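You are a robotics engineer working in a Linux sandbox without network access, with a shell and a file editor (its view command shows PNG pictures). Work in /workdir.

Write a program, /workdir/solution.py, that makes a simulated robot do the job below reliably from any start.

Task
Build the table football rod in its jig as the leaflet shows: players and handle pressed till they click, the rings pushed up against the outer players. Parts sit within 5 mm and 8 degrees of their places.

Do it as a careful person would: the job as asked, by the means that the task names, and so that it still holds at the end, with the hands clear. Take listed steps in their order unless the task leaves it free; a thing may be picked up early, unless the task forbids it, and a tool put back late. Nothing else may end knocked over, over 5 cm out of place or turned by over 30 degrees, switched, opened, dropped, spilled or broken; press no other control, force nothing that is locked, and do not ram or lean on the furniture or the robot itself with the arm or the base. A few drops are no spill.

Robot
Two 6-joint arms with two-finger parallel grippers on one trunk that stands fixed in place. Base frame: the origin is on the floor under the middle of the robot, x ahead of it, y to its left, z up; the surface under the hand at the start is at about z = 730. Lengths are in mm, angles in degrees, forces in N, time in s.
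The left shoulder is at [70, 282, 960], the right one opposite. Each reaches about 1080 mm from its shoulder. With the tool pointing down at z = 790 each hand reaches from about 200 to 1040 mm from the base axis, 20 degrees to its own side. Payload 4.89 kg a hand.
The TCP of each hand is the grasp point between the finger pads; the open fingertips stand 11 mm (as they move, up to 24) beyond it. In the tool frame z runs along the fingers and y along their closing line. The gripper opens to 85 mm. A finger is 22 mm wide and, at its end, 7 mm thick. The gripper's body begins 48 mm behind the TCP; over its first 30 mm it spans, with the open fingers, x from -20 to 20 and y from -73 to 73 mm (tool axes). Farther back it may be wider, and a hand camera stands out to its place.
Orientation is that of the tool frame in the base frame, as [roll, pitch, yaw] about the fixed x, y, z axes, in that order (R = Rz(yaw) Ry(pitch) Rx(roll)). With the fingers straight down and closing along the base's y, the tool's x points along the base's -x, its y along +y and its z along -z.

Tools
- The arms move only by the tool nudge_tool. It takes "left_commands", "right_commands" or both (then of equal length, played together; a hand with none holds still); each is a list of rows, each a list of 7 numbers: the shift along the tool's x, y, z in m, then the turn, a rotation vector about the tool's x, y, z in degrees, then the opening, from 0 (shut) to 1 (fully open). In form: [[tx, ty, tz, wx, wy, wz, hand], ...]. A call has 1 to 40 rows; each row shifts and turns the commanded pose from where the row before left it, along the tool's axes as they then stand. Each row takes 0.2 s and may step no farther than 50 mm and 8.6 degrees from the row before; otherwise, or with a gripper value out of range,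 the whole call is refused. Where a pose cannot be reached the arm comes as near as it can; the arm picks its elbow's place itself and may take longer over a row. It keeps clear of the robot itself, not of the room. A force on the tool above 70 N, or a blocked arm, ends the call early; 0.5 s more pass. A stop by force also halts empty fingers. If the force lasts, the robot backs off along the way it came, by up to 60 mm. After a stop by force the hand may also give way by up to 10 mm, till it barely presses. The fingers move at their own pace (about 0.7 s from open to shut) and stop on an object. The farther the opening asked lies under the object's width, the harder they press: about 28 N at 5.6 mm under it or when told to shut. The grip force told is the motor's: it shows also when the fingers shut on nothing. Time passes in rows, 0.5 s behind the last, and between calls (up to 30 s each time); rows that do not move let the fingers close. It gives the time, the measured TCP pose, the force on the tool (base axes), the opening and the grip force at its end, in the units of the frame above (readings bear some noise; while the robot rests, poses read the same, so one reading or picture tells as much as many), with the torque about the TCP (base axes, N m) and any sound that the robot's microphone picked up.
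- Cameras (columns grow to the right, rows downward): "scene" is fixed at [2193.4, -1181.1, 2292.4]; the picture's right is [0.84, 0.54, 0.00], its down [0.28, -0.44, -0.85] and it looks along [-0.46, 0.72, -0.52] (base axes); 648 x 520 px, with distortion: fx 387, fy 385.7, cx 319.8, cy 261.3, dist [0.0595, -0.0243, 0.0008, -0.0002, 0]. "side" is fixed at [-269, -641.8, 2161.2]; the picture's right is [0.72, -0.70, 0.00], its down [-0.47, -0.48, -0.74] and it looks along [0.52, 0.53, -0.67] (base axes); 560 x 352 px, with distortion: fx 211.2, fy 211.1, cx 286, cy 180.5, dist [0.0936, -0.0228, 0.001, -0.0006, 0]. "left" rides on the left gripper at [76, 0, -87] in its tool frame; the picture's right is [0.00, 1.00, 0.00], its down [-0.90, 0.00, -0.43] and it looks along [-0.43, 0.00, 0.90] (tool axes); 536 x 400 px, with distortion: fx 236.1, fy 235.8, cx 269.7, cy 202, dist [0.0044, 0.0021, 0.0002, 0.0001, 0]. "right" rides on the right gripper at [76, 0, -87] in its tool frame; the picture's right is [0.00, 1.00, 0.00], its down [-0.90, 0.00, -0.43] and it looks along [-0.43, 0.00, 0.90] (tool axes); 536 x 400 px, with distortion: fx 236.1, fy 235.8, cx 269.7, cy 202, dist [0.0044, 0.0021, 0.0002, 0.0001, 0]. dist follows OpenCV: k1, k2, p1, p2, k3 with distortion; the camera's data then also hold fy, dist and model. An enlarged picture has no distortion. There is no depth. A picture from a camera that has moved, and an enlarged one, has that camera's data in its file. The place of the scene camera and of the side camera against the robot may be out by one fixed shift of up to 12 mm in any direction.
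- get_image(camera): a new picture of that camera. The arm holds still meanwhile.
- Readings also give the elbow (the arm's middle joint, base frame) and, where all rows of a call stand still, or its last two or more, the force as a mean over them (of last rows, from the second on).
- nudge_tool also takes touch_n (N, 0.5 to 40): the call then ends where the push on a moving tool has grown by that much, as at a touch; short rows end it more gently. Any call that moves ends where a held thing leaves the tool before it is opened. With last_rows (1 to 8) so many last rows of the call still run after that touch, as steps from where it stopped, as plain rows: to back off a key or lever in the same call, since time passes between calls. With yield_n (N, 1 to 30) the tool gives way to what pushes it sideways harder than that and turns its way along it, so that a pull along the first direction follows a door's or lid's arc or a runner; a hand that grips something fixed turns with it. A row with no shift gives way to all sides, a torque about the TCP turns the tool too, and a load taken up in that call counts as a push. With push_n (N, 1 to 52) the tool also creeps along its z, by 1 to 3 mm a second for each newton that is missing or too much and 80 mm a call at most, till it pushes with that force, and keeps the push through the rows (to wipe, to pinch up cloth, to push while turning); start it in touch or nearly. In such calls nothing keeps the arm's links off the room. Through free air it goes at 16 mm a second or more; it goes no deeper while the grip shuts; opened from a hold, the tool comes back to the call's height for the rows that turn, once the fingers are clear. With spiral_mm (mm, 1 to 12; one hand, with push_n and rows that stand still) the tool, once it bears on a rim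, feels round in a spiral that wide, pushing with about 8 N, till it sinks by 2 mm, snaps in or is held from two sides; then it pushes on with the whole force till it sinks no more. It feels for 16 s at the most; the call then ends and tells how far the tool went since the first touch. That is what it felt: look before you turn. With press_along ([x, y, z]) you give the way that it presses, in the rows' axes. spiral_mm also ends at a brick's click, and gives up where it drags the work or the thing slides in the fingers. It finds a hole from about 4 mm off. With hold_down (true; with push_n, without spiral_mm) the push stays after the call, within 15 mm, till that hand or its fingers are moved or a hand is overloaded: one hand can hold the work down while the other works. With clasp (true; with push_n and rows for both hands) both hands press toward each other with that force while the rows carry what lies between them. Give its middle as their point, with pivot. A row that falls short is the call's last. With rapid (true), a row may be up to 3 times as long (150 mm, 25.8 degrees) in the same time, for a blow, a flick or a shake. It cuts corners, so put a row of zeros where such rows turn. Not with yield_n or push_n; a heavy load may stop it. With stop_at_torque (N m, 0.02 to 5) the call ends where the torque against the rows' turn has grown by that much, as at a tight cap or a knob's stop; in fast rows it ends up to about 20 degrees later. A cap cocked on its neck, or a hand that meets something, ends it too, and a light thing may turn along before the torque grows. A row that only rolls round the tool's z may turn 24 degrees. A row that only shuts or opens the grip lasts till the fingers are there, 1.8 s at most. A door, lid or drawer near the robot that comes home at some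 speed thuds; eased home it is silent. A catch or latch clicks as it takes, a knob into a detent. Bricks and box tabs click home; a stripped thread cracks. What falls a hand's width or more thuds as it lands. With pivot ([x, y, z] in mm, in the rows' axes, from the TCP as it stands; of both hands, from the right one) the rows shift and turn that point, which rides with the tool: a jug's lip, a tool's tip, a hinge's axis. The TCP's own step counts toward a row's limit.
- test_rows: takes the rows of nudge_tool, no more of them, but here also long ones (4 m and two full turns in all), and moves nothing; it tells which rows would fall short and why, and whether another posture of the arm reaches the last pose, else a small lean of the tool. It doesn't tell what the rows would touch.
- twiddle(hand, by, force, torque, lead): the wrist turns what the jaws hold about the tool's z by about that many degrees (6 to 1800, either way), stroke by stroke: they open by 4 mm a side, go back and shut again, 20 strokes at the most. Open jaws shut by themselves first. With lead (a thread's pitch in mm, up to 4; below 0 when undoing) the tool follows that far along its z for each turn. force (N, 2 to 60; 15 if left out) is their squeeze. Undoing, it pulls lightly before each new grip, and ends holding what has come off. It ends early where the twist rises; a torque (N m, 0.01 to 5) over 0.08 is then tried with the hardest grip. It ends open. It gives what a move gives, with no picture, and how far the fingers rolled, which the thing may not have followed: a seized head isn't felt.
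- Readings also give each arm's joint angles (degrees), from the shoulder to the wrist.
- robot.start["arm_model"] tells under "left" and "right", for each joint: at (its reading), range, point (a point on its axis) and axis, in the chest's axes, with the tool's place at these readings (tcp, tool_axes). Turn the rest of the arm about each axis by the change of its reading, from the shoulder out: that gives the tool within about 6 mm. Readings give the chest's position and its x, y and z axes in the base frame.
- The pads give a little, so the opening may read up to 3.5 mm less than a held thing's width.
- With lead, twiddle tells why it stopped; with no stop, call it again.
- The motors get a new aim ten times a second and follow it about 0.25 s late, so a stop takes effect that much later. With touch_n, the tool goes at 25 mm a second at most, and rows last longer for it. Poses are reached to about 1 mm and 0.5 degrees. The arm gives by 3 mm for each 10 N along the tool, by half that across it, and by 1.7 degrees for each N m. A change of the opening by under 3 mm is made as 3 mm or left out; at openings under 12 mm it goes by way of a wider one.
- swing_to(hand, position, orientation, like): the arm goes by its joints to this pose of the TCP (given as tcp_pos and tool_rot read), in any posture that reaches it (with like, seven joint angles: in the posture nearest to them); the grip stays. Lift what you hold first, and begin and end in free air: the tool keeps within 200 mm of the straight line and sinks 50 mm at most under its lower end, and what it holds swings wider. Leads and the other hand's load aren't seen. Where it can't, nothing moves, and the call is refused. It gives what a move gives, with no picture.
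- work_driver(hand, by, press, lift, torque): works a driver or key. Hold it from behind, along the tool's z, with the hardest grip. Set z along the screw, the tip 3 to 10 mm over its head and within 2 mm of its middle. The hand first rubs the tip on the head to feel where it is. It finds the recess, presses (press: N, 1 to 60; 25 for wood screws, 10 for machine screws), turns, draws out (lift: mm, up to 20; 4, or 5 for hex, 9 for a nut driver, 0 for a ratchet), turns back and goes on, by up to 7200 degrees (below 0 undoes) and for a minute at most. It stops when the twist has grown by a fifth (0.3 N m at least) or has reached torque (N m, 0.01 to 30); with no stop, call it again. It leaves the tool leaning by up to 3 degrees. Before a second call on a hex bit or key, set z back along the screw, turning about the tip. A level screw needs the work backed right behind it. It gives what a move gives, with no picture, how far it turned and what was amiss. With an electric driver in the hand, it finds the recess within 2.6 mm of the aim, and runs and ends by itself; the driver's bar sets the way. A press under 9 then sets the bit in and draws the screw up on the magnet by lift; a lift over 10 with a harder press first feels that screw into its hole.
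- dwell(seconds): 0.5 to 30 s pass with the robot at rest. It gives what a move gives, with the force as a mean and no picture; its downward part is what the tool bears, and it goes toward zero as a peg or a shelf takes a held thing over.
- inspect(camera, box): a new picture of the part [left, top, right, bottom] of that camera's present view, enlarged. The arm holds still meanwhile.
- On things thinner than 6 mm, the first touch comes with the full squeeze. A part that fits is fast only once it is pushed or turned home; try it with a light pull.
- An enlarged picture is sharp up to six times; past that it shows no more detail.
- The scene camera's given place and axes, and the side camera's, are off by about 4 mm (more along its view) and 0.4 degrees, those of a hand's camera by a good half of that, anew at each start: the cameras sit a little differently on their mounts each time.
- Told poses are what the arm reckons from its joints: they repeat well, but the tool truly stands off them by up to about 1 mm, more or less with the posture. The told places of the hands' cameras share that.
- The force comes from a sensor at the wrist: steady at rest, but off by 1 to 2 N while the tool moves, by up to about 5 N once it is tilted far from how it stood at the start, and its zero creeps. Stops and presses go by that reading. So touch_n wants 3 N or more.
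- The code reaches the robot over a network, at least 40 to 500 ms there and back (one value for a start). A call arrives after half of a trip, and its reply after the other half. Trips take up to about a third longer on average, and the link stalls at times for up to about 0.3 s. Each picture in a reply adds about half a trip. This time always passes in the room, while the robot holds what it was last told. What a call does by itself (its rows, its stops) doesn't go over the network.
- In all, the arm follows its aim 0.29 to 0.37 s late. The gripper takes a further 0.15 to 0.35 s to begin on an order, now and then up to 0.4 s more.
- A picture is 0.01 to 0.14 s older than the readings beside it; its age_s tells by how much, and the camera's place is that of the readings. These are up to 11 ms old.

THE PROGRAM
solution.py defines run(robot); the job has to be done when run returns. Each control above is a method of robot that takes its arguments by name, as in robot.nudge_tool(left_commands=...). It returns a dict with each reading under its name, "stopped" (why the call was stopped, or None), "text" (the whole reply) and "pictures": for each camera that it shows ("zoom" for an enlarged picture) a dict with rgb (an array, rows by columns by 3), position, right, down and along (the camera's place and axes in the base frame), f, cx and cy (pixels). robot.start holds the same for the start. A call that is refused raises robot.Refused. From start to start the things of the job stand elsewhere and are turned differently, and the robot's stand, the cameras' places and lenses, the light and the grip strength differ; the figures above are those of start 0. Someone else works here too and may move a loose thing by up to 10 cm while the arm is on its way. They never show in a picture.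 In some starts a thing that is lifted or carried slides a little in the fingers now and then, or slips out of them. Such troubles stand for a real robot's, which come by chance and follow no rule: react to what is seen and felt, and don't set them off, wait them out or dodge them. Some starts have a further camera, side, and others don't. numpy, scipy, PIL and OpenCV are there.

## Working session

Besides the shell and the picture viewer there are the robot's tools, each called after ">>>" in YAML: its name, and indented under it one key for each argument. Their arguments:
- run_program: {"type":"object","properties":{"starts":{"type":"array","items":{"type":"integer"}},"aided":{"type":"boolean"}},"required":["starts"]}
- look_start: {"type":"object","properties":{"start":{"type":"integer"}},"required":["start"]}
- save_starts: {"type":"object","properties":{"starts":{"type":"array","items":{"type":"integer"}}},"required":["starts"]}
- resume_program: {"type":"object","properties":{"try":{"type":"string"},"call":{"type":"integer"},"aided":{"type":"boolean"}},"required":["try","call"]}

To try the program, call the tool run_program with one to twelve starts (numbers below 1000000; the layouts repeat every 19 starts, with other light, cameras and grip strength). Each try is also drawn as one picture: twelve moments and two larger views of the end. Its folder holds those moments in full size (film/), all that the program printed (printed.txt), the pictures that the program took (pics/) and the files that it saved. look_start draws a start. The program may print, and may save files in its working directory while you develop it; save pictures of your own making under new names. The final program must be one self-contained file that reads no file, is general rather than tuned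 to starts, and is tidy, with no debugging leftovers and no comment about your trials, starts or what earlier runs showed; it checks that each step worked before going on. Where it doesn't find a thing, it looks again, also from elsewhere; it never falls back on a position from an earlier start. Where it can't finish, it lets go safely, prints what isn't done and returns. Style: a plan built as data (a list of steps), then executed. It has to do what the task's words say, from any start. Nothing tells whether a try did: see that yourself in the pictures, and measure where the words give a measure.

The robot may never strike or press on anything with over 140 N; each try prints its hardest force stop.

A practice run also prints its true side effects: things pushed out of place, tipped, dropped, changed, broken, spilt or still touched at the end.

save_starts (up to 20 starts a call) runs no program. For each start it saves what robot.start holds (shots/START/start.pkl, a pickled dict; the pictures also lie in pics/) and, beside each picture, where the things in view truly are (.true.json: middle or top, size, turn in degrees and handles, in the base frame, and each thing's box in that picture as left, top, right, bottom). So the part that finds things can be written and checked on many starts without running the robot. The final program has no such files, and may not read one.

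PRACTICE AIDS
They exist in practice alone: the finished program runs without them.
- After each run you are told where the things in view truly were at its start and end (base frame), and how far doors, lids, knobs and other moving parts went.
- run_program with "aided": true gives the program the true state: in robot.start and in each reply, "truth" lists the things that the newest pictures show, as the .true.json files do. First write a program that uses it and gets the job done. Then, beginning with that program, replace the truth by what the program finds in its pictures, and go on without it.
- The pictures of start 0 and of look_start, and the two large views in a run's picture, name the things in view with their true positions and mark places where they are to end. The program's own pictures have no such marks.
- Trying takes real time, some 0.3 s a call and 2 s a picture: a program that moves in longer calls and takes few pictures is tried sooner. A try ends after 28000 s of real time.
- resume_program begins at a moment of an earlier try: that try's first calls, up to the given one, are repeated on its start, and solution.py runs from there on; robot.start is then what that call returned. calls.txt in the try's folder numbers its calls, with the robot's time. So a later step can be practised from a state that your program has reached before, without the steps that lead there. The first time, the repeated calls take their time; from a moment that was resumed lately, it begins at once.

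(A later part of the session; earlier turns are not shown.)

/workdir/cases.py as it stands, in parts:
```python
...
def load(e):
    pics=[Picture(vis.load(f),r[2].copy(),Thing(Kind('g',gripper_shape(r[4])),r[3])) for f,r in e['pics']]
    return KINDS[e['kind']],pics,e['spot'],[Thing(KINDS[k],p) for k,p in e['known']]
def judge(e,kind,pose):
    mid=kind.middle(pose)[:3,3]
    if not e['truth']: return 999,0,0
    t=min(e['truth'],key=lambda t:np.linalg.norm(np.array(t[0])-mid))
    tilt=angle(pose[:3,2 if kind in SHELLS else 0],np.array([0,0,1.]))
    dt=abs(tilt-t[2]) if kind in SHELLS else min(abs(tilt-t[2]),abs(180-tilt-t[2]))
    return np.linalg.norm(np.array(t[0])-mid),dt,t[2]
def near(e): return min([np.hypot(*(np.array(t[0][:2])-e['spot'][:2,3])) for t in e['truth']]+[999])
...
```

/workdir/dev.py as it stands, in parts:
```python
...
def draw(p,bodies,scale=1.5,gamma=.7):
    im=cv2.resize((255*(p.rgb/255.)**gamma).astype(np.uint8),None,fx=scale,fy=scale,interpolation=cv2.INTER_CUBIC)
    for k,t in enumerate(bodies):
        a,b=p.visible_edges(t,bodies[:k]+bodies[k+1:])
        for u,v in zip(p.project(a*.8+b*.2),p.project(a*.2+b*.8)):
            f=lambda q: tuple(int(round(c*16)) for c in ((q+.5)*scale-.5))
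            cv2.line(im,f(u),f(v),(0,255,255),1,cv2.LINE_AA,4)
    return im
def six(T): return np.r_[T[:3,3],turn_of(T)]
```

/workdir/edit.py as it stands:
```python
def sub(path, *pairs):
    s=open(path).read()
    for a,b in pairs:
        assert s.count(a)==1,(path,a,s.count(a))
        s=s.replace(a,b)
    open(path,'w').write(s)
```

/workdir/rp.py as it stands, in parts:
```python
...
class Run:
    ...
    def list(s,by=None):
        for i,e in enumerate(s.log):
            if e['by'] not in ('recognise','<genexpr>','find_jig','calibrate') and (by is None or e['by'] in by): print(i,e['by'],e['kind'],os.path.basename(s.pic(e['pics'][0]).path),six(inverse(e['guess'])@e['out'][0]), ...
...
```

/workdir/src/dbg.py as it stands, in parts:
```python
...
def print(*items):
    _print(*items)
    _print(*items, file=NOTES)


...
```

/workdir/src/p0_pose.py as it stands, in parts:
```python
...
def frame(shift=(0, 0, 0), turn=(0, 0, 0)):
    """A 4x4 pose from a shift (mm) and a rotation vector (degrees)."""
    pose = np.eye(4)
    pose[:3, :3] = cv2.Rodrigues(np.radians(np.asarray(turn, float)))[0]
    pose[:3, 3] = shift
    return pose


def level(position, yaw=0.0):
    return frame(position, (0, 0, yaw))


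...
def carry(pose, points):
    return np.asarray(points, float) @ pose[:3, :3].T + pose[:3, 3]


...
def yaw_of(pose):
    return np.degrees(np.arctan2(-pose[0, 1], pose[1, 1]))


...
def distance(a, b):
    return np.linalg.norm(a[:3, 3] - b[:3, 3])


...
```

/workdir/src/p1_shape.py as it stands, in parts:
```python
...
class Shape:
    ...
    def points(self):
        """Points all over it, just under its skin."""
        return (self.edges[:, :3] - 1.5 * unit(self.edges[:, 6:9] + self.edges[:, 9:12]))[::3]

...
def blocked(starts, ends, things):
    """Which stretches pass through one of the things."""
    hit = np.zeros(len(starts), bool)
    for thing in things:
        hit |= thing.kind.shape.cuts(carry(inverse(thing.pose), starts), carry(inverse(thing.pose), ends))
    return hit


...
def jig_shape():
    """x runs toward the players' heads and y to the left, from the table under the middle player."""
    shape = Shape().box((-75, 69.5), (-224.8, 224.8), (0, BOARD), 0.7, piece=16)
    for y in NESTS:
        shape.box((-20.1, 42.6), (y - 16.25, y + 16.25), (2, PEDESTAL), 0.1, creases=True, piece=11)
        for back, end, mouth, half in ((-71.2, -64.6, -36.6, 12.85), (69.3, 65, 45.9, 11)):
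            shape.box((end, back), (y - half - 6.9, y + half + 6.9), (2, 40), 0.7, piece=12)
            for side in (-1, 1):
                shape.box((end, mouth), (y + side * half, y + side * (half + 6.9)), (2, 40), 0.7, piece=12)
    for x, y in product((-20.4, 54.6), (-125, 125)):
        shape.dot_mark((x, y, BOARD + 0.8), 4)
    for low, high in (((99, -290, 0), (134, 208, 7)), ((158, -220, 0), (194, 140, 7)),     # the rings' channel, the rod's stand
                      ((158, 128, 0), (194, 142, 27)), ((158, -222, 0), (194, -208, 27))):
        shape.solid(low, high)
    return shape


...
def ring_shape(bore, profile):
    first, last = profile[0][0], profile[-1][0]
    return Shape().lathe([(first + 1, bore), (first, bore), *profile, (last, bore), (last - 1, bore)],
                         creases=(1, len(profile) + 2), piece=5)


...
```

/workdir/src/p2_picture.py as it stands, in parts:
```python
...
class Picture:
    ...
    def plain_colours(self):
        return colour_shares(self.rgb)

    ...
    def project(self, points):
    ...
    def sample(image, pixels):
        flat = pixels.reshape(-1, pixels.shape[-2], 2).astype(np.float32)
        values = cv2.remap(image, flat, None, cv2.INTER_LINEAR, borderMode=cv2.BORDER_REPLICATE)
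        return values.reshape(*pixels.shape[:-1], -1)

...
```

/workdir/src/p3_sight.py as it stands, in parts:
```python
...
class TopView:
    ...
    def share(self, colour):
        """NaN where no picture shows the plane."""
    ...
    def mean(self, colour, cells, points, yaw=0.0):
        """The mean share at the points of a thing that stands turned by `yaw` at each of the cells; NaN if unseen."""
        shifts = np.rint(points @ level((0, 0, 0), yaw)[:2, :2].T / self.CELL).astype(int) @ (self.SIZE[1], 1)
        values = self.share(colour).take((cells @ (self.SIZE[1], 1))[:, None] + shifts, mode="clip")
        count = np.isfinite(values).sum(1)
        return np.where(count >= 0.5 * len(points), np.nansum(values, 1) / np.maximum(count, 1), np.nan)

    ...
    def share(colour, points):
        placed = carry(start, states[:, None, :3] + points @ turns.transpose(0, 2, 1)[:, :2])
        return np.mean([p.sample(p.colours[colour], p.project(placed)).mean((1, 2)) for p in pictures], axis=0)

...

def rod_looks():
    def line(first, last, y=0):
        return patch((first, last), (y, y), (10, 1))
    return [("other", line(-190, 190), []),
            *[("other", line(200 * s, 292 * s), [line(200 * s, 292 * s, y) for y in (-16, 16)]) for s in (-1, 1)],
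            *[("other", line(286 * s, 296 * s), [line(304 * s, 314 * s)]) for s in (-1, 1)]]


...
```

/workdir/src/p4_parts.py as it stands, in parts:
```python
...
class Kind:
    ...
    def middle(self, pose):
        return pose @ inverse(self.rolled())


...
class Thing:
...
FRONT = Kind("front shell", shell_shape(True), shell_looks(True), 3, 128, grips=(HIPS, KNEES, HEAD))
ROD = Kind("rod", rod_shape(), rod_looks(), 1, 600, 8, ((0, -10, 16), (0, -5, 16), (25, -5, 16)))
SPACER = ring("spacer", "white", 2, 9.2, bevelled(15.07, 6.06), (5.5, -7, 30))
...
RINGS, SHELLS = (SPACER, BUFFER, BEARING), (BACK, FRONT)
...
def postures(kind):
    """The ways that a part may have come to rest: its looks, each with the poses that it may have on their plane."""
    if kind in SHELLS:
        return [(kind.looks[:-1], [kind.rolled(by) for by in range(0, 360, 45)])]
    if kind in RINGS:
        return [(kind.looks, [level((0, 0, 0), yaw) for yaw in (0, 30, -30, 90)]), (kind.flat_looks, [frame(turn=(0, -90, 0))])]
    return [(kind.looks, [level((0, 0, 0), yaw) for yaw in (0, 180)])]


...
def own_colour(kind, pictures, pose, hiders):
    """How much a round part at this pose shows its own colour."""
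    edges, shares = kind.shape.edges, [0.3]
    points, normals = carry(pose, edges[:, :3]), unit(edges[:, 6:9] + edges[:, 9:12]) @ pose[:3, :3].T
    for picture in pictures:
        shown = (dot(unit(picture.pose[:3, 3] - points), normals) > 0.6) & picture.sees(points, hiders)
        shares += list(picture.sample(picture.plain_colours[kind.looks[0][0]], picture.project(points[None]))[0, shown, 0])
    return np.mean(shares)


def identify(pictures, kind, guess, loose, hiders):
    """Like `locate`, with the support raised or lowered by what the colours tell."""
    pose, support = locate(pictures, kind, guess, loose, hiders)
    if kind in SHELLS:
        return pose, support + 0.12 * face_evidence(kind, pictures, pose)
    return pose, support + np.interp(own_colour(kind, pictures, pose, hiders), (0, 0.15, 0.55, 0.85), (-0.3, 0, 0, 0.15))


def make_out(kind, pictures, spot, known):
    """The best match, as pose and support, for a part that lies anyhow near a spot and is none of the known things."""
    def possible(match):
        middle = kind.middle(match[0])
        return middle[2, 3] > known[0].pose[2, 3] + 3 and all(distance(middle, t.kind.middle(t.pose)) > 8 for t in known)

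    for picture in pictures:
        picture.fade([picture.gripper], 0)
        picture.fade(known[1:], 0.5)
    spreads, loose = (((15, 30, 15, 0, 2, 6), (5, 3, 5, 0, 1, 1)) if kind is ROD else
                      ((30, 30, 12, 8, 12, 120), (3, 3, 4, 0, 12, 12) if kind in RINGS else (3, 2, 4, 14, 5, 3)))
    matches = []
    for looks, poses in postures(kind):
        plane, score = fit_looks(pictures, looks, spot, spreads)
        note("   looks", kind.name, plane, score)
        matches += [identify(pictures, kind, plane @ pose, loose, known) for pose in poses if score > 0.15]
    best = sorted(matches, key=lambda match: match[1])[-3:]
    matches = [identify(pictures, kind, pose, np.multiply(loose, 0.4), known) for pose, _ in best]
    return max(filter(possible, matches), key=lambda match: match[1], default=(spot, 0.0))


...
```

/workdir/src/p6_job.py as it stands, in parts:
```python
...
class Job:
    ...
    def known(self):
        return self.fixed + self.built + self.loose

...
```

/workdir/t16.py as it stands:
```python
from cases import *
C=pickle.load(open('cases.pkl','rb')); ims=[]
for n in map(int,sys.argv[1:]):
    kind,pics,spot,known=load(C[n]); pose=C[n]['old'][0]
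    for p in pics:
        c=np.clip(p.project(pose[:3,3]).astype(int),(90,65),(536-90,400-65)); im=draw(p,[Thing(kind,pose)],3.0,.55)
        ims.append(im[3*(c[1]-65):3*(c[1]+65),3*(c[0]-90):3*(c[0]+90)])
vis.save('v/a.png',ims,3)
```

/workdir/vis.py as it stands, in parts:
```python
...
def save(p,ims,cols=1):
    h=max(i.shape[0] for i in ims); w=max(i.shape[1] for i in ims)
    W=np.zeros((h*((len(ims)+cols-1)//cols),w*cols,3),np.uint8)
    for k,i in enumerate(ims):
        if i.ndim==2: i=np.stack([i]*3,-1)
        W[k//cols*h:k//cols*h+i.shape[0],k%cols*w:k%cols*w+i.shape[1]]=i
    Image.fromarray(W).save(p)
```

View /workdir/v/a.png

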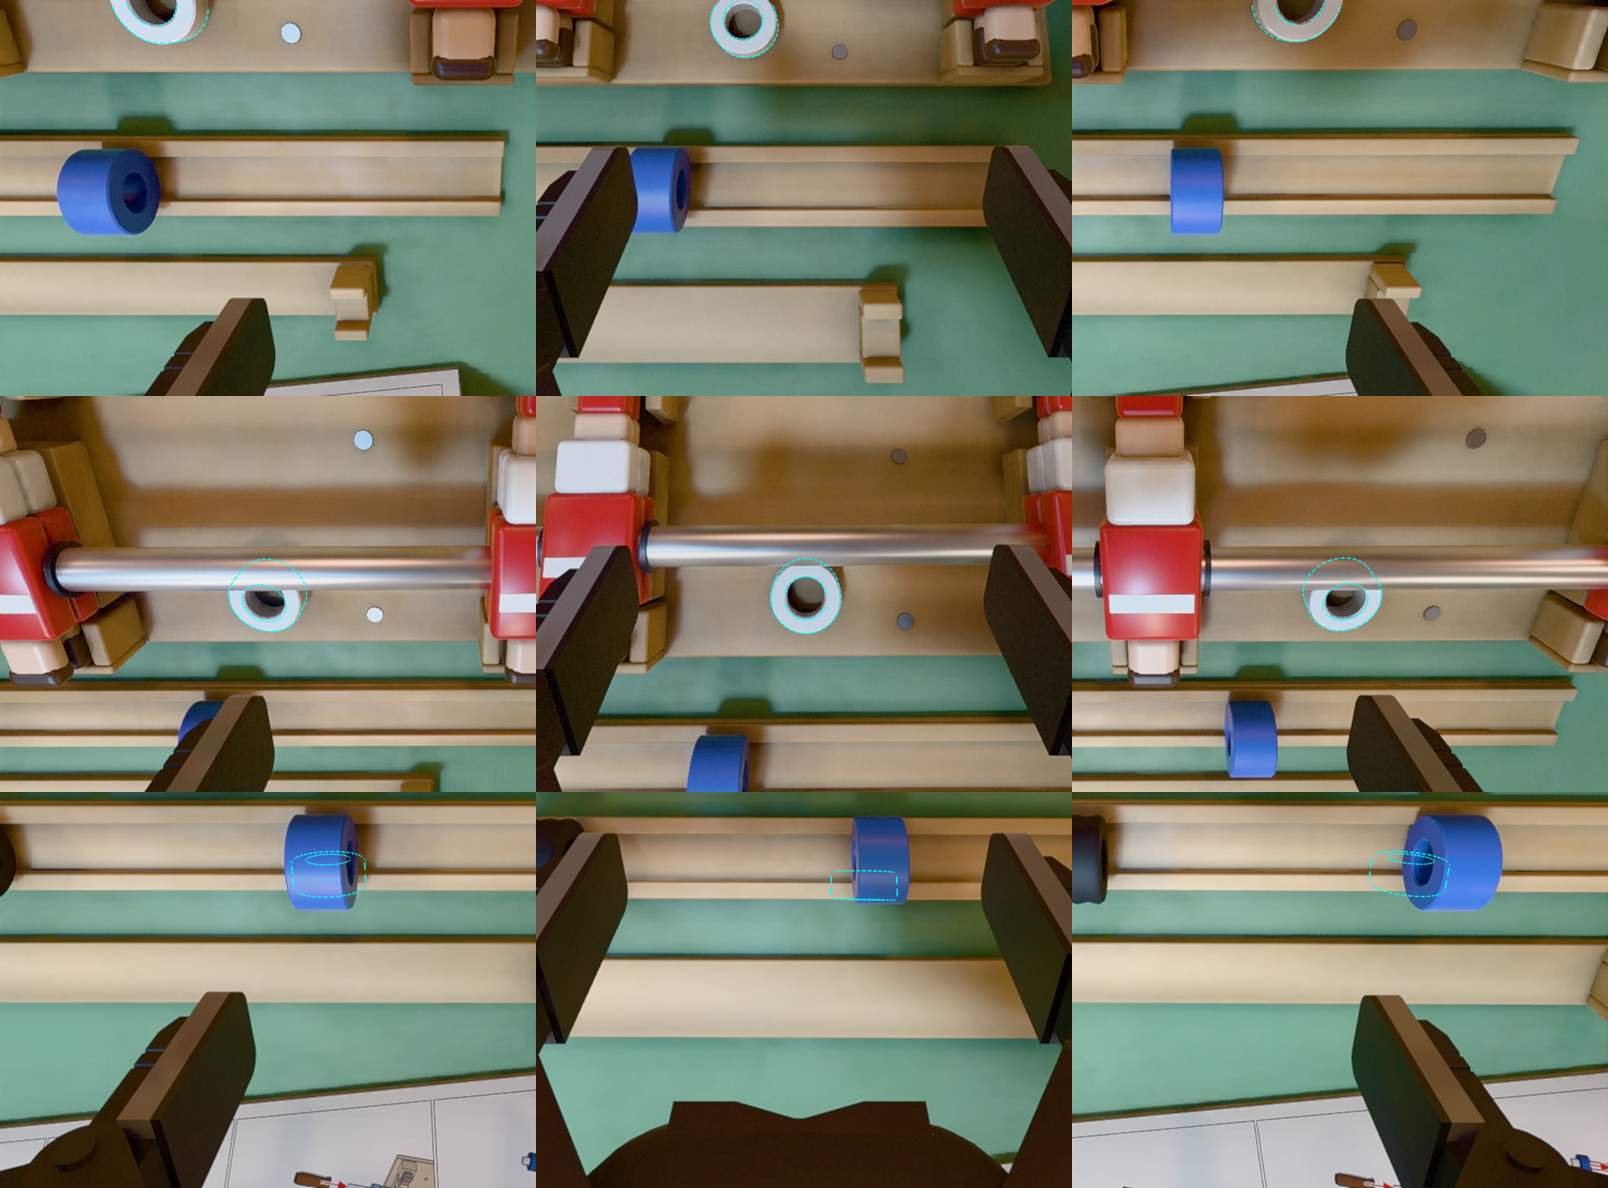

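```bash
cd /workdir && sed -i "s/Picture(vis.load(f),r\[2\]/Picture(vis.load(f.replace('.json','.png')),r[2]/" cases.py && python3 t16.py 53 81 62
```

```text
(no output)
```

View /workdir/v/a.png

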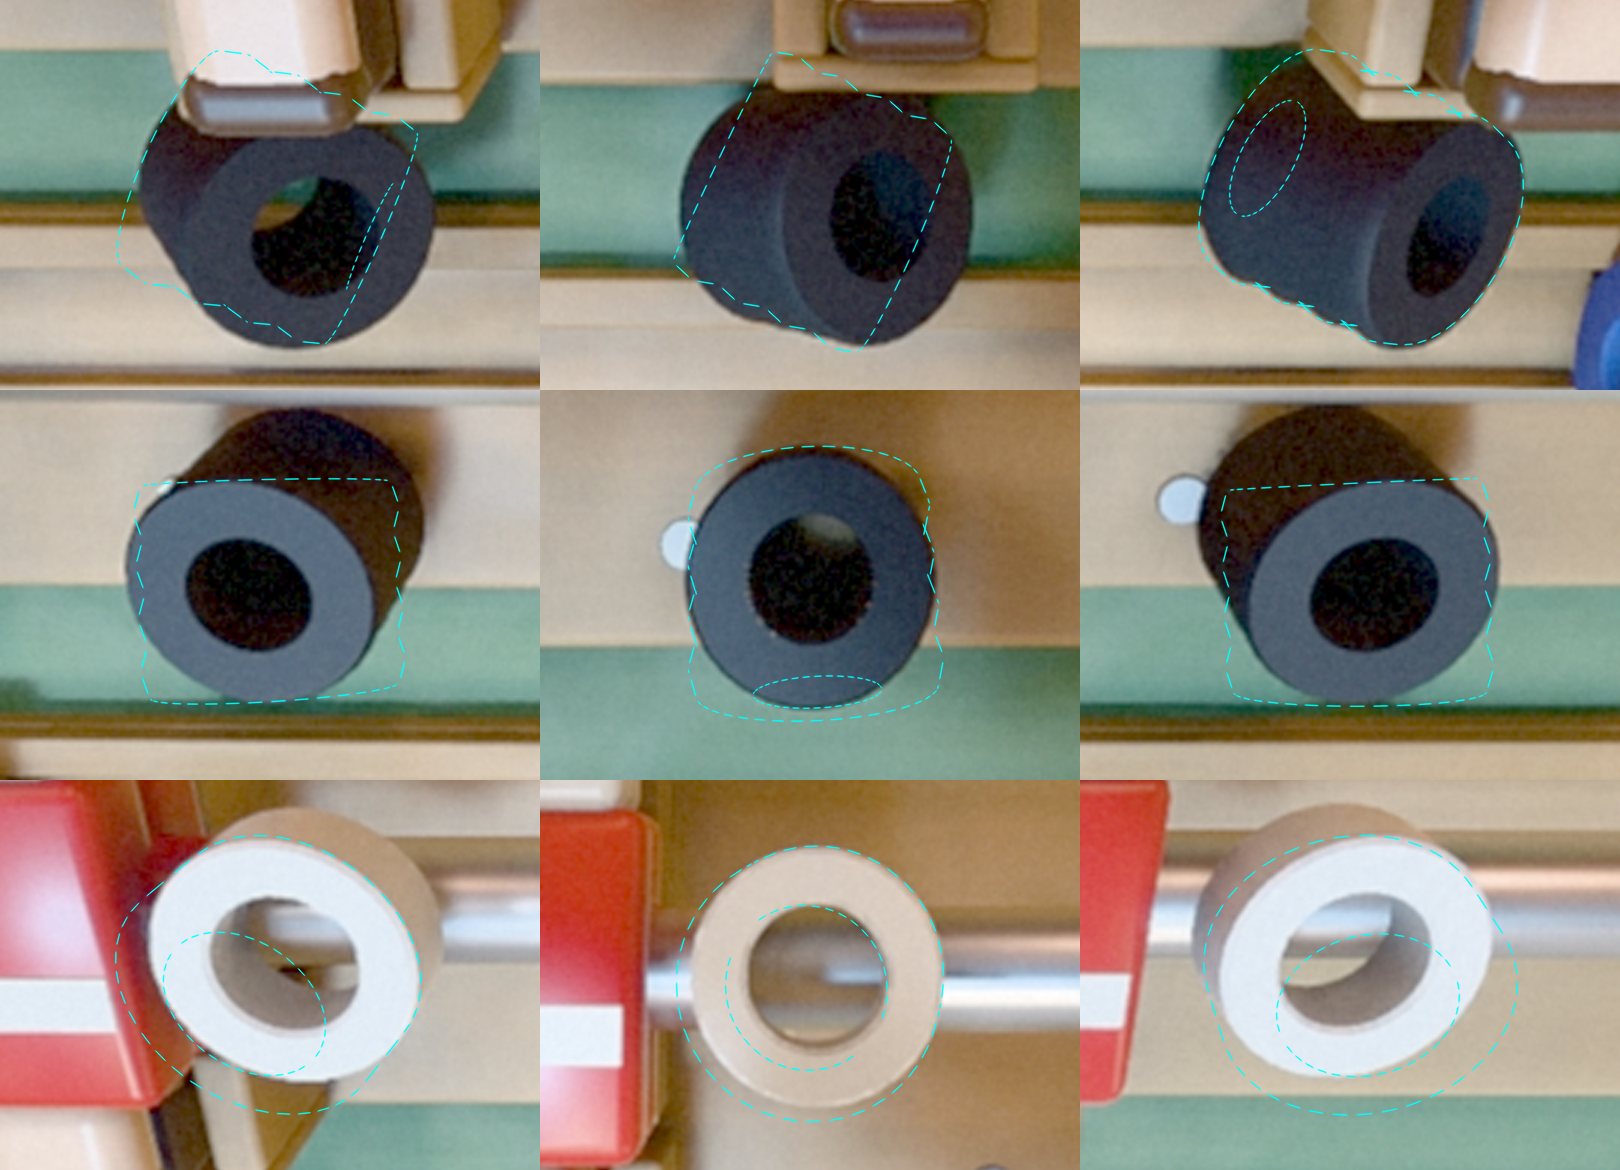

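```bash
cd /workdir && python3 - <<'E'
from edit import sub
sub('src/p1_shape.py',('creases=(1, len(profile) + 2), piece=5)','creases=(1, 2, len(profile) + 1, len(profile) + 2), piece=5)'))
sub('src/p4_parts.py',
('''        return [(kind.looks, [level((0, 0, 0), yaw) for yaw in (0, 30, -30, 90)]), (kind.flat_looks, [frame(turn=(0, -90, 0))])]
''','''        leaning = [level((0, 0, 0), yaw) @ frame(turn=(0, -45, 0)) for yaw in range(0, 360, 60)]
        return [(kind.looks, [level((0, 0, 0), yaw) for yaw in range(0, 180, 36)] + leaning),
                (kind.flat_looks, [frame((0, 0, -down), (0, -90, 0)) for down in (0, 6)])]
'''),
('''        middle = kind.middle(match[0])
        return middle[2, 3] > known[0].pose[2, 3] + 3 and all(distance(middle, t.kind.middle(t.pose)) > 8 for t in known)
''','''        points = carry(match[0], kind.shape.points())
        return np.mean(blocked(points, points, known) | (points[:, 2] < known[0].pose[2, 3])) < 0.25
'''),
('''        matches += [identify(pictures, kind, plane @ pose, loose, known) for pose in poses if score > 0.15]
    best = sorted(matches, key=lambda match: match[1])[-3:]
    matches = [identify(pictures, kind, pose, np.multiply(loose, 0.4), known) for pose, _ in best]
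''','''        plane = level(plane[:3, 3], yaw_of(plane)) if kind in RINGS else plane
        matches += [identify(pictures, kind, plane @ pose, loose, known) for pose in poses if score > 0.15]
    for count, scale in ((5, 0.8), (2, 0.4)):
        best = sorted(filter(possible, matches), key=lambda match: match[1])[-count:]
        matches = [identify(pictures, kind, pose, np.multiply(loose, scale), known) for pose, _ in best]
'''))
sub('src/p1_shape.py',('((99, -290, 0), (134, 208, 7)), ((158, -220, 0), (194, 140, 7))','((99, -290, 0), (134, 208, 4)), ((158, -220, 0), (194, 140, 4))'))
E
cat > t17.py <<'E'
from cases import *
from multiprocessing import Pool
C=pickle.load(open('cases.pkl','rb'))
def one(n):
    cv2.setNumThreads(1)
    e=C[n]; kind,pics,spot,known=load(e); t=time.process_time()
    pose,s=make_out(kind,pics,spot,known); err,dt,tilt=judge(e,kind,pose)
    good=err<5 and dt<12
    flag=('ok' if s>.55 else 'WEAK') if good else ('FALSE' if s>.55 else 'MISSED' if near(e)<45 else '-')
    return '%d %s at %.0f: err %.1f tilt err %.0f (%.0f) %.2f (old %.2f) %.1fs %s'%(n,kind.name,near(e),err,dt,tilt,s,e['old'][1],time.process_time()-t,flag)
if __name__=='__main__':
    ns=[n for n,e in enumerate(C) if any(k in e['kind'] or k==str(n) for k in sys.argv[1:])]
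    with Pool(2) as P:
        for r in P.imap(one,ns):
            if not r.endswith('-') or float(r.split(') ')[1].split()[0])>.42: print(r)
E
export OMP_NUM_THREADS=1 OPENBLAS_NUM_THREADS=1; time python3 t17.py spacer buffer bearing handle rod
```

```text
11 spacer at 1: err 0.7 tilt err 0 (90) 0.85 (old 0.75) 10.3s ok
19 rod at 1: err 25.1 tilt err 0 (90) 0.00 (old 0.50) 2.2s MISSED
20 rod at 1: err 25.1 tilt err 0 (90) 0.00 (old 0.72) 2.0s MISSED
21 buffer at 3: err 1.7 tilt err 0 (90) 0.99 (old 0.85) 14.9s ok
22 handle at 23: err 1.3 tilt err 1 (90) 0.91 (old 0.76) 4.9s ok
26 spacer at 84: err 1.3 tilt err 4 (0) 0.59 (old 0.67) 8.1s ok
27 spacer at 1: err 1.6 tilt err 8 (0) 0.64 (old 0.46) 9.8s ok
28 spacer at 6: err 1.5 tilt err 6 (0) 0.69 (old 0.50) 10.8s ok
33 spacer at 3: err 1.4 tilt err 7 (0) 0.67 (old 0.49) 11.9s ok
34 spacer at 6: err 1.4 tilt err 6 (0) 0.64 (old 0.50) 8.8s ok
37 spacer at 89: err 0.4 tilt err 3 (0) 0.61 (old 0.74) 7.8s ok
38 buffer at 2: err 0.4 tilt err 0 (90) 0.99 (old 0.85) 13.3s ok
39 handle at 14: err 0.9 tilt err 0 (90) 0.88 (old 0.83) 4.3s ok
40 rod at 1: err 25.0 tilt err 0 (90) 0.00 (old 0.00) 2.0s MISSED
41 rod at 2: err 1.4 tilt err 0 (90) 0.79 (old 0.91) 4.4s ok
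47 rod at 1: err 1.2 tilt err 0 (90) 0.87 (old 0.87) 4.4s ok
50 spacer at 51: err 1.4 tilt err 1 (90) 0.71 (old 0.75) 9.7s ok
51 spacer at 1: err 1.6 tilt err 0 (90) 0.85 (old 0.86) 10.2s ok
52 buffer at 38: err 1.9 tilt err 0 (34) 0.86 (old 0.52) 12.7s ok
53 buffer at 2: err 1.8 tilt err 1 (34) 0.84 (old 0.53) 12.3s ok
57 buffer at 1: err 23.8 tilt err 0 (90) 0.00 (old 0.00) 7.9s MISSED
59 buffer at 2: err 1.8 tilt err 1 (34) 0.81 (old 0.55) 13.2s ok
60 spacer at 37: err 1.4 tilt err 1 (0) 0.51 (old 0.35) 9.7s WEAK
61 spacer at 49: err 1.7 tilt err 2 (0) 0.51 (old 0.22) 8.1s WEAK
62 spacer at 14: err 1.5 tilt err 1 (0) 0.52 (old 0.36) 9.7s WEAK
64 spacer at 204: err 185.8 tilt err 52 (0) 0.53 (old 0.36) 9.3s -
66 spacer at 53: err 46.3 tilt err 59 (0) 0.44 (old 0.33) 10.0s -
67 spacer at 14: err 1.7 tilt err 1 (0) 0.53 (old 0.41) 10.5s WEAK
74 spacer at 39: err 45.3 tilt err 0 (90) 0.00 (old 0.00) 5.6s MISSED
75 spacer at 14: err 1.7 tilt err 1 (0) 0.54 (old 0.67) 9.2s WEAK
76 buffer at 3: err 1.9 tilt err 0 (34) 0.77 (old 0.54) 13.2s ok
78 buffer at 1: err 2.0 tilt err 0 (34) 0.86 (old 0.60) 12.5s ok
79 buffer at 119: err 1.8 tilt err 1 (180) 0.82 (old 0.48) 8.0s ok
80 buffer at 22: err 1.2 tilt err 0 (180) 0.75 (old 0.54) 12.5s ok
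81 buffer at 2: err 1.4 tilt err 1 (180) 0.79 (old 0.51) 12.6s ok
85 buffer at 1: err 1.3 tilt err 1 (180) 0.76 (old 0.55) 14.1s ok
86 buffer at 1: err 1.1 tilt err 1 (180) 0.81 (old 0.65) 13.1s ok
87 bearing at 27: err 1.7 tilt err 0 (26) 0.72 (old 0.53) 10.1s ok
88 bearing at 2: err 2.0 tilt err 0 (26) 0.67 (old 0.75) 10.2s ok
89 handle at 39: err 0.5 tilt err 0 (90) 0.87 (old 0.88) 4.3s ok
91 rod at 3: err 1.9 tilt err 1 (90) 0.91 (old 0.68) 4.6s ok
92 rod at 5: err 1.0 tilt err 1 (90) 0.95 (old 0.89) 4.5s ok
93 rod at 2: err 1.0 tilt err 1 (90) 0.98 (old 0.79) 4.4s ok
94 rod at 2: err 1.2 tilt err 1 (90) 0.96 (old 0.95) 4.5s ok
95 rod at 27: err 28.9 tilt err 0 (90) 0.00 (old 0.58) 3.7s MISSED
96 rod at 9: err 0.7 tilt err 0 (90) 0.91 (old 0.90) 4.3s ok
97 rod at 1: err 1.2 tilt err 0 (90) 0.91 (old 0.93) 4.3s ok
98 rod at 0: err 0.7 tilt err 0 (90) 0.92 (old 0.91) 4.3s ok
real	5m6.116s
user	9m47.804s
sys	0m18.324s
```

```bash
cd /workdir && python3 - <<'E'
from edit import sub
sub('src/p4_parts.py',
('''    return [(kind.looks, [level((0, 0, 0), yaw) for yaw in (0, 180)])]
''','''    return [(kind.looks, [level((0, 0, z), yaw) for yaw in (0, 180) for z in ((-8, 8, 24) if kind is ROD else (0,))])]
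'''),
('''(((15, 30, 15, 0, 2, 6), (5, 3, 5, 0, 1, 1)) if kind is ROD else''','''(((4, 3, 0, 0, 0, 0.5), (6, 8, 5, 0, 0.5, 1)) if kind is ROD else'''),
('''for pose in poses if score > 0.15]''','''for pose in poses if score > 0.15 or kind is ROD]'''),
('''    edges, shares = kind.shape.edges, [0.3]
''','''    edges, shares = kind.shape.edges, []
'''),
('''        shares += list(picture.sample(picture.plain_colours[kind.looks[0][0]], picture.project(points[None]))[0, shown, 0])
    return np.mean(shares)
''','''        share = picture.sample(picture.plain_colours[kind.looks[0][0]], picture.project(points[None]))[0, shown, 0]
        shares.append(share.sum() / (len(share) + 3))
    return max(shares)
'''),
('''    """How much a round part at this pose shows its own colour."""''','''    """How much a round part at this pose shows its own colour, in the picture where it is lit best."""'''))
E
export OMP_NUM_THREADS=1 OPENBLAS_NUM_THREADS=1; time python3 t17.py spacer rod
```

```text
11 spacer at 1: err 0.7 tilt err 0 (90) 0.90 (old 0.75) 10.7s ok
19 rod at 1: err 1.5 tilt err 0 (90) 0.86 (old 0.50) 9.2s ok
20 rod at 1: err 29.1 tilt err 1 (90) 0.77 (old 0.72) 9.5s FALSE
26 spacer at 84: err 1.3 tilt err 4 (0) 0.63 (old 0.67) 8.3s ok
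27 spacer at 1: err 1.6 tilt err 8 (0) 0.63 (old 0.46) 10.5s ok
28 spacer at 6: err 1.5 tilt err 6 (0) 0.70 (old 0.50) 11.6s ok
33 spacer at 3: err 1.4 tilt err 7 (0) 0.65 (old 0.49) 9.6s ok
34 spacer at 6: err 1.4 tilt err 6 (0) 0.63 (old 0.50) 11.2s ok
37 spacer at 89: err 0.4 tilt err 3 (0) 0.68 (old 0.74) 9.7s ok
40 rod at 1: err 32.3 tilt err 0 (90) 0.79 (old 0.00) 9.2s FALSE
41 rod at 2: err 23.0 tilt err 0 (90) 0.73 (old 0.91) 9.0s FALSE
42 spacer at 195: err 156.7 tilt err 34 (90) 0.43 (old 0.61) 6.7s -
47 rod at 1: err 20.0 tilt err 0 (90) 0.73 (old 0.87) 10.4s FALSE
50 spacer at 51: err 1.4 tilt err 1 (90) 0.74 (old 0.75) 10.4s ok
51 spacer at 1: err 1.6 tilt err 0 (90) 0.89 (old 0.86) 10.1s ok
60 spacer at 37: err 1.4 tilt err 1 (0) 0.60 (old 0.35) 9.4s ok
61 spacer at 49: err 1.7 tilt err 2 (0) 0.57 (old 0.22) 8.0s ok
62 spacer at 14: err 1.5 tilt err 1 (0) 0.61 (old 0.36) 10.2s ok
64 spacer at 204: err 185.8 tilt err 52 (0) 0.53 (old 0.36) 9.4s -
66 spacer at 53: err 48.1 tilt err 60 (0) 0.44 (old 0.33) 9.5s -
67 spacer at 14: err 1.7 tilt err 1 (0) 0.62 (old 0.41) 10.4s ok
70 spacer at 219: err 161.3 tilt err 61 (0) 0.45 (old 0.41) 9.7s -
74 spacer at 39: err 45.3 tilt err 0 (90) 0.00 (old 0.00) 6.9s MISSED
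75 spacer at 14: err 1.7 tilt err 1 (0) 0.63 (old 0.67) 11.7s ok
90 rod at 59: err 49.0 tilt err 1 (90) 0.66 (old 0.00) 10.4s FALSE
91 rod at 3: err 1.8 tilt err 1 (90) 0.91 (old 0.68) 9.0s ok
92 rod at 5: err 1.0 tilt err 1 (90) 0.96 (old 0.89) 9.1s ok
93 rod at 2: err 1.0 tilt err 1 (90) 0.98 (old 0.79) 10.2s ok
94 rod at 2: err 1.1 tilt err 1 (90) 0.97 (old 0.95) 10.6s ok
95 rod at 27: err 16.6 tilt err 0 (90) 0.67 (old 0.58) 9.2s FALSE
96 rod at 9: err 0.7 tilt err 0 (90) 0.90 (old 0.90) 9.6s ok
97 rod at 1: err 1.1 tilt err 0 (90) 0.91 (old 0.93) 9.7s ok
98 rod at 0: err 0.7 tilt err 0 (90) 0.92 (old 0.91) 9.1s ok
real	3m52.810s
user	7m28.309s
sys	0m11.339s
```

```bash
cd /workdir && cat > t18.py <<'E'
from cases import *
import dev
C=pickle.load(open('cases.pkl','rb')); ims=[]
_id=dev.identify
def ident(*a):
    o=_id(*a); print('   ',six(a[2]),'->',six(o[0]),round(o[1],2)); return o
dev.identify=ident
for n in map(int,sys.argv[1:]):
    kind,pics,spot,known=load(C[n]); print(n,six(spot),C[n]['truth'][0]); pose,s=make_out(kind,pics,spot,known)
    for p in pics: ims.append(draw(p,[Thing(kind,pose)],1.0))
vis.save('v/a.png',ims,3)
E
python3 t18.py 40 95
```

```text
40 [576.2 -24.7 750.    0.    0.  -89.7] ([576.0, -26.0, 775.0], 180.0, 90, [762.0, 787.0])
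    [587.43  -4.79 742.    -0.    -0.   -90.86] -> [579.64 -10.13 746.22   0.41   0.41 -91.52] 0.6
    [587.43  -4.79 758.    -0.    -0.   -90.86] -> [583.79 -13.65 756.57  -0.28  -0.27 -90.2 ] 0.76
    [587.43  -4.79 774.    -0.    -0.   -90.86] -> [577.09  -7.61 769.63   0.3    0.3  -90.03] 0.59
    [587.43  -4.79 742.     0.     0.    89.14] -> [580.58  -6.66 744.89  -0.25   0.25  88.08] 0.64
    [587.43  -4.79 758.     0.     0.    89.14] -> [585.74  -5.58 755.7   -0.39   0.4   89.29] 0.57
    [587.43  -4.79 774.     0.     0.    89.14] -> [576.29   6.31 773.73  -0.09   0.09  89.96] 0.79
    [585.74  -5.58 755.7   -0.39   0.4   89.29] -> [585.77 -10.42 755.2   -0.61   0.62  89.19] 0.58
    [577.09  -7.61 769.63   0.3    0.3  -90.03] -> [577.01  -7.75 769.76   0.44   0.43 -89.96] 0.6
    [583.79 -13.65 756.57  -0.28  -0.27 -90.2 ] -> [583.55 -14.44 757.24  -0.17  -0.17 -90.12] 0.75
    [576.29   6.31 773.73  -0.09   0.09  89.96] -> [576.27   6.35 773.75  -0.05   0.05  89.98] 0.78
    [583.55 -14.44 757.24  -0.17  -0.17 -90.12] -> [583.31 -15.04 757.74  -0.09  -0.09 -90.07] 0.76
    [576.27   6.35 773.75  -0.05   0.05  89.98] -> [576.3    6.3  773.68  -0.09   0.09  89.96] 0.79
95 [728.7 -80.6 749.4   0.    0.  -89.9] ([756.0, -81.0, 740.0], 178.0, 90, [724.0, 757.0])
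    [733.23 -77.84 741.4    0.     0.   -86.93] -> [742.95 -81.44 738.68   0.05   0.06 -88.62] 0.61
    [733.23 -77.84 757.4    0.     0.   -86.93] -> [738.41 -64.34 749.44   0.15   0.16 -88.39] 0.63
    [733.23 -77.84 773.4    0.     0.   -86.93] -> [726.51 -77.05 776.09   0.23   0.25 -87.49] 0.58
    [733.23 -77.84 741.4    0.     0.    93.07] -> [742.3  -73.6  739.76   0.24  -0.23  91.63] 0.63
    [733.23 -77.84 757.4    0.     0.    93.07] -> [736.67 -70.84 756.66  -0.07   0.07  92.25] 0.54
    [733.23 -77.84 773.4    0.     0.    93.07] -> [738.71 -70.86 769.01   0.02  -0.02  91.53] 0.54
    [738.71 -70.86 769.01   0.02  -0.02  91.53] -> [738.38 -69.94 764.13   0.21  -0.21  90.99] 0.53
    [726.51 -77.05 776.09   0.23   0.25 -87.49] -> [726.35 -76.31 776.79   0.37   0.39 -87.5 ] 0.55
    [742.95 -81.44 738.68   0.05   0.06 -88.62] -> [743.29 -81.37 737.51  -0.05  -0.05 -88.67] 0.64
    [738.41 -64.34 749.44   0.15   0.16 -88.39] -> [738.36 -64.33 749.29   0.18   0.19 -88.42] 0.64
    [742.3  -73.6  739.76   0.24  -0.23  91.63] -> [743.3  -71.09 736.47   0.08  -0.07  91.44] 0.67
    [743.29 -81.37 737.51  -0.05  -0.05 -88.67] -> [743.31 -81.42 737.62  -0.03  -0.02 -88.65] 0.63
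    [743.3  -71.09 736.47   0.08  -0.07  91.44] -> [743.18 -71.08 736.3    0.07  -0.06  91.4 ] 0.67
```

View /workdir/v/a.png

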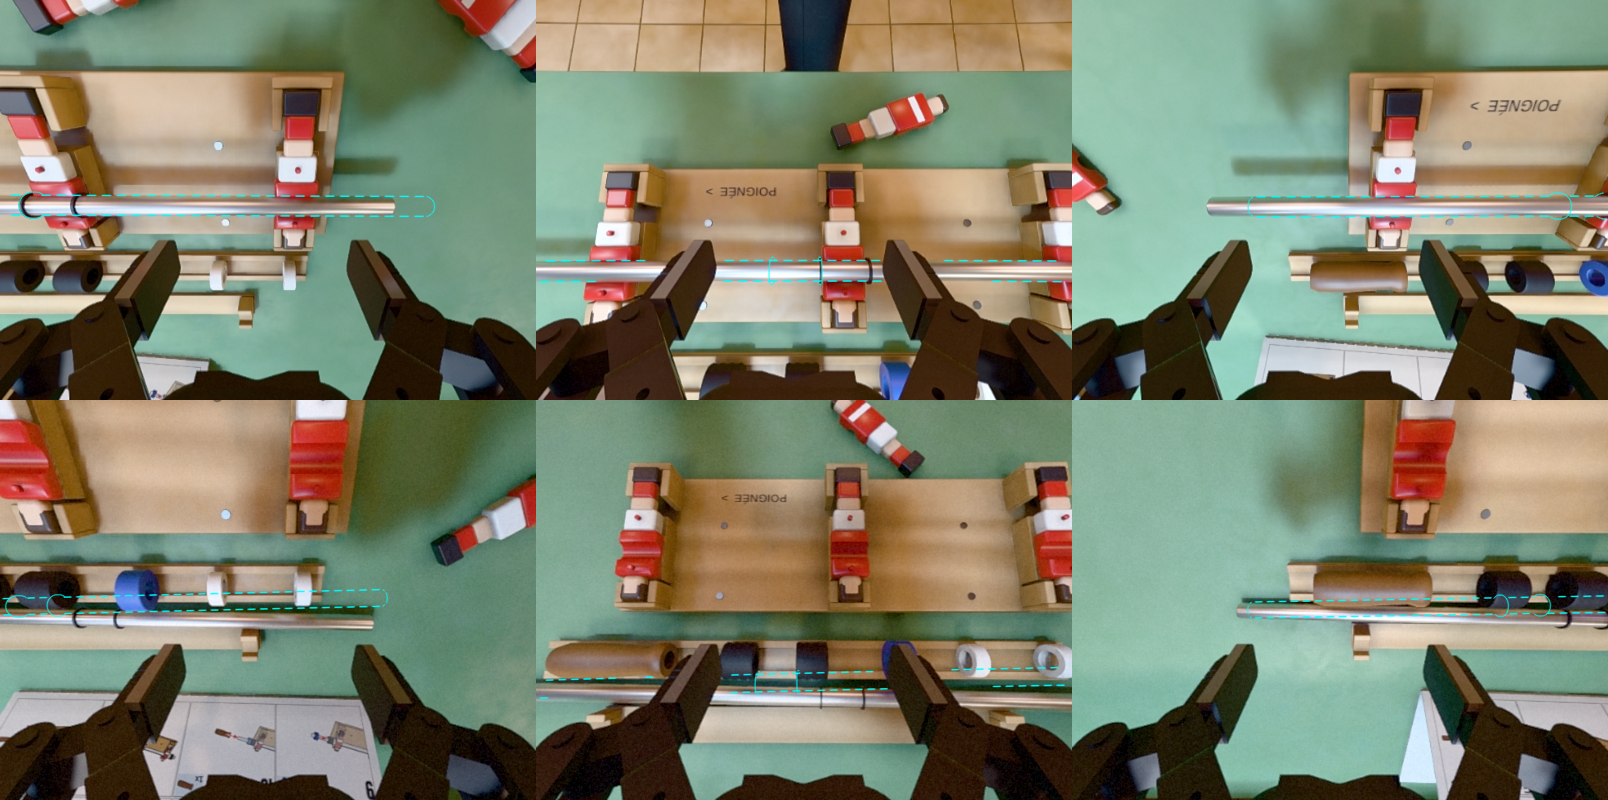

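```bash
cd /workdir && python3 - <<'E'
from edit import sub
sub('src/p4_parts.py',
('''    return [(kind.looks, [level((0, 0, z), yaw) for yaw in (0, 180) for z in ((-8, 8, 24) if kind is ROD else (0,))])]
''','''    if kind is ROD:
        return [(rod_looks(bare=30), [level((0, 0, z), yaw) for yaw in (0, 180) for z in (-7, 0, 7)])]
    return [(kind.looks, [level((0, 0, 0), yaw) for yaw in (0, 180)])]
'''),
('''(((4, 3, 0, 0, 0, 0.5), (6, 8, 5, 0, 0.5, 1)) if kind is ROD else''','''(((12, 25, 12, 0, 0.7, 3), (3, 3, 5, 0, 1, 0.5)) if kind is ROD else'''),
('''for pose in poses if score > 0.15 or kind is ROD]''','''for pose in poses if score > (0.6 if kind is ROD else 0.15)]'''),
('''    return pose, support + np.interp(own_colour''','''    if kind is ROD:
        return pose, support
    return pose, support + np.interp(own_colour'''),
('rod_looks(), 1, 600','rod_looks(bare=100), 1, 600'))
sub('src/p3_sight.py',('''def rod_looks():
''','''def rod_looks(bare):
    """`bare` is how much of each end has the plain table on both sides."""
'''),('''            *[("other", line(200 * s, 292 * s), [line(200 * s, 292 * s, y) for y in (-16, 16)]) for s in (-1, 1)],
''','''            *[("other", line(*end), [line(*end, y) for y in (-16, 16)]) for end in ((bare - 300, -292), (300 - bare, 292))],
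'''))
E
export OMP_NUM_THREADS=1 OPENBLAS_NUM_THREADS=1; time python3 t17.py rod; sed -i 's/^import dev$/import dev; dev.note=lambda *a: print(a[1],six(a[2]),a[3])/' t18.py; python3 t18.py 40 95 90 19 20| grep -v -- '->'
```

```text
19 rod at 1: err 25.1 tilt err 0 (90) 0.00 (old 0.50) 0.9s MISSED
20 rod at 1: err 25.1 tilt err 0 (90) 0.00 (old 0.72) 1.0s MISSED
40 rod at 1: err 25.0 tilt err 0 (90) 0.00 (old 0.00) 0.9s MISSED
41 rod at 2: err 25.1 tilt err 0 (90) 0.00 (old 0.91) 0.9s MISSED
47 rod at 1: err 24.8 tilt err 0 (90) 0.00 (old 0.87) 0.9s MISSED
91 rod at 3: err 10.1 tilt err 0 (90) 0.00 (old 0.68) 0.9s MISSED
92 rod at 5: err 10.9 tilt err 0 (90) 0.00 (old 0.89) 0.9s MISSED
93 rod at 2: err 9.8 tilt err 0 (90) 0.00 (old 0.79) 0.9s MISSED
94 rod at 2: err 9.9 tilt err 0 (90) 0.00 (old 0.95) 0.9s MISSED
95 rod at 27: err 28.9 tilt err 0 (90) 0.00 (old 0.58) 0.9s MISSED
96 rod at 9: err 12.8 tilt err 0 (90) 0.00 (old 0.90) 0.9s MISSED
97 rod at 1: err 9.4 tilt err 0 (90) 0.00 (old 0.93) 0.9s MISSED
98 rod at 0: err 9.4 tilt err 0 (90) 0.00 (old 0.91) 0.9s MISSED
40 [576.2 -24.7 750.    0.    0.  -89.7] ([576.0, -26.0, 775.0], 180.0, 90, [762.0, 787.0])
rod [572.71 -25.8  776.21  -0.2   -0.2  -89.92] 0.3764095067977905
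95 [728.7 -80.6 749.4   0.    0.  -89.9] ([756.0, -81.0, 740.0], 178.0, 90, [724.0, 757.0])
rod [756.   -75.44 742.25  -1.19  -1.14 -92.43] 0.38666667938232424
90 [594.3 -29.2 749.6   0.    0.  -89.7] ([653.0, -31.0, 740.0], 10.0, 90, [727.0, 754.0])
rod [531.34 -65.16 739.26   0.59   0.52 -97.37] 0.3216020971536636
19 [475.8 -25.  749.9   0.    0.  -89.8] ([475.0, -24.0, 775.0], 180.0, 90, [762.0, 787.0])
rod [470.03 -20.14 783.2   -0.38  -0.38 -90.46] 0.37666667699813844
20 [476.  -24.  749.9   0.    0.   90. ] ([475.0, -24.0, 775.0], 180.0, 90, [762.0, 787.0])
rod [473.44 -24.12 778.84  -0.37   0.37  89.08] 0.37666667699813844
real	0m7.363s
user	0m13.336s
sys	0m0.461s
```

```bash
cd /workdir && sed -i 's/score > (0.6 if kind is ROD else 0.15)/score > 0.15/' src/p4_parts.py; export OMP_NUM_THREADS=1 OPENBLAS_NUM_THREADS=1; time python3 t17.py rod
```

```text
19 rod at 1: err 1.6 tilt err 0 (90) 0.71 (old 0.50) 6.4s ok
20 rod at 1: err 2.1 tilt err 0 (90) 0.71 (old 0.72) 6.4s ok
40 rod at 1: err 1.4 tilt err 0 (90) 0.78 (old 0.00) 6.2s ok
41 rod at 2: err 25.1 tilt err 0 (90) 0.00 (old 0.91) 3.4s MISSED
47 rod at 1: err 1.2 tilt err 0 (90) 0.74 (old 0.87) 6.4s ok
91 rod at 3: err 1.9 tilt err 1 (90) 0.76 (old 0.68) 6.7s ok
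92 rod at 5: err 10.9 tilt err 0 (90) 0.00 (old 0.89) 3.6s MISSED
93 rod at 2: err 1.0 tilt err 1 (90) 0.83 (old 0.79) 7.0s ok
94 rod at 2: err 9.9 tilt err 0 (90) 0.00 (old 0.95) 3.8s MISSED
95 rod at 27: err 1.0 tilt err 1 (90) 0.78 (old 0.58) 7.2s ok
96 rod at 9: err 0.7 tilt err 0 (90) 0.76 (old 0.90) 6.8s ok
97 rod at 1: err 1.1 tilt err 0 (90) 0.77 (old 0.93) 8.3s ok
98 rod at 0: err 0.8 tilt err 0 (90) 0.77 (old 0.91) 7.1s ok
real	0m43.256s
user	1m21.865s
sys	0m2.163s
```

```bash
cd /workdir && python3 t18.py 41 92 94 | cut -c1-150
```

```text
41 [576. -24. 750.   0.   0.  90.] ([576.0, -26.0, 775.0], 180.0, 90, [762.0, 787.0])
rod [582.77   2.18 731.64   1.36  -1.39  88.49] 0.3866666674613953
    [582.78   2.4  724.65   1.36  -1.39  88.49] -> [588.     0.7  721.55   1.72  -1.77  88.44] 0.47
    [582.77   2.18 731.64   1.36  -1.39  88.49] -> [585.37  -2.86 732.79   0.89  -0.92  88.49] 0.5
    [582.77   1.97 738.64   1.36  -1.39  88.49] -> [580.17   5.45 742.71   0.97  -0.99  88.34] 0.36
    [582.78   2.4  724.65   1.4    1.37 -91.5 ] -> [587.24   0.13 727.07   1.02   1.   -91.62] 0.46
    [582.77   2.18 731.64   1.4    1.37 -91.5 ] -> [585.44  -2.49 732.79   0.82   0.8  -91.55] 0.54
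    [582.77   1.97 738.64   1.4    1.37 -91.5 ] -> [581.95  -1.64 739.4   -0.41  -0.38 -92.38] 0.55
92 [648.  -29.9 749.6   0.    0.  -89.9] ([653.0, -31.0, 740.0], 10.0, 90, [727.0, 754.0])
rod [665.49 -13.13 718.34   0.24   0.24 -91.04] 0.467538108676672
    [665.49 -13.09 711.34   0.24   0.24 -91.04] -> [663.69 -14.07 709.51  -0.26  -0.25 -91.17] 0.56
    [665.49 -13.13 718.34   0.24   0.24 -91.04] -> [664.15 -10.04 716.12  -0.63  -0.62 -90.46] 0.68
    [665.48 -13.16 725.34   0.24   0.24 -91.04] -> [663.34  -9.5  719.51   0.15   0.14 -90.28] 0.49
    [665.49 -13.09 711.34   0.24  -0.24  88.96] -> [663.63 -13.28 710.88  -0.67   0.68  88.78] 0.44
    [665.49 -13.13 718.34   0.24  -0.24  88.96] -> [663.36 -14.94 717.21  -1.16   1.18  89.11] 0.59
    [665.48 -13.16 725.34   0.24  -0.24  88.96] -> [662.68 -13.94 719.54  -1.24   1.26  89.17] 0.56
94 [652.3 -33.3 749.6   0.    0.  -89.4] ([653.0, -31.0, 740.0], 10.0, 90, [727.0, 754.0])
rod [666.16 -16.7  718.08  -0.36  -0.35 -91.46] 0.4859060576884076
    [666.16 -16.76 711.08  -0.36  -0.35 -91.46] -> [663.53 -12.37 713.22  -1.13  -1.1  -91.31] 0.48
    [666.16 -16.7  718.08  -0.36  -0.35 -91.46] -> [662.14 -14.43 719.48  -1.48  -1.44 -91.1 ] 0.54
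    [666.16 -16.65 725.08  -0.36  -0.35 -91.46] -> [661.48 -15.48 722.43  -1.55  -1.51 -90.94] 0.65
    [666.16 -16.76 711.08  -0.35   0.36  88.54] -> [662.87 -15.32 717.08  -0.52   0.54  88.78] 0.48
    [666.16 -16.7  718.08  -0.35   0.36  88.54] -> [662.68 -15.57 717.61  -0.54   0.55  88.74] 0.5
    [666.16 -16.65 725.08  -0.35   0.36  88.54] -> [662.12 -15.02 721.65  -1.31   1.35  88.65] 0.57
```

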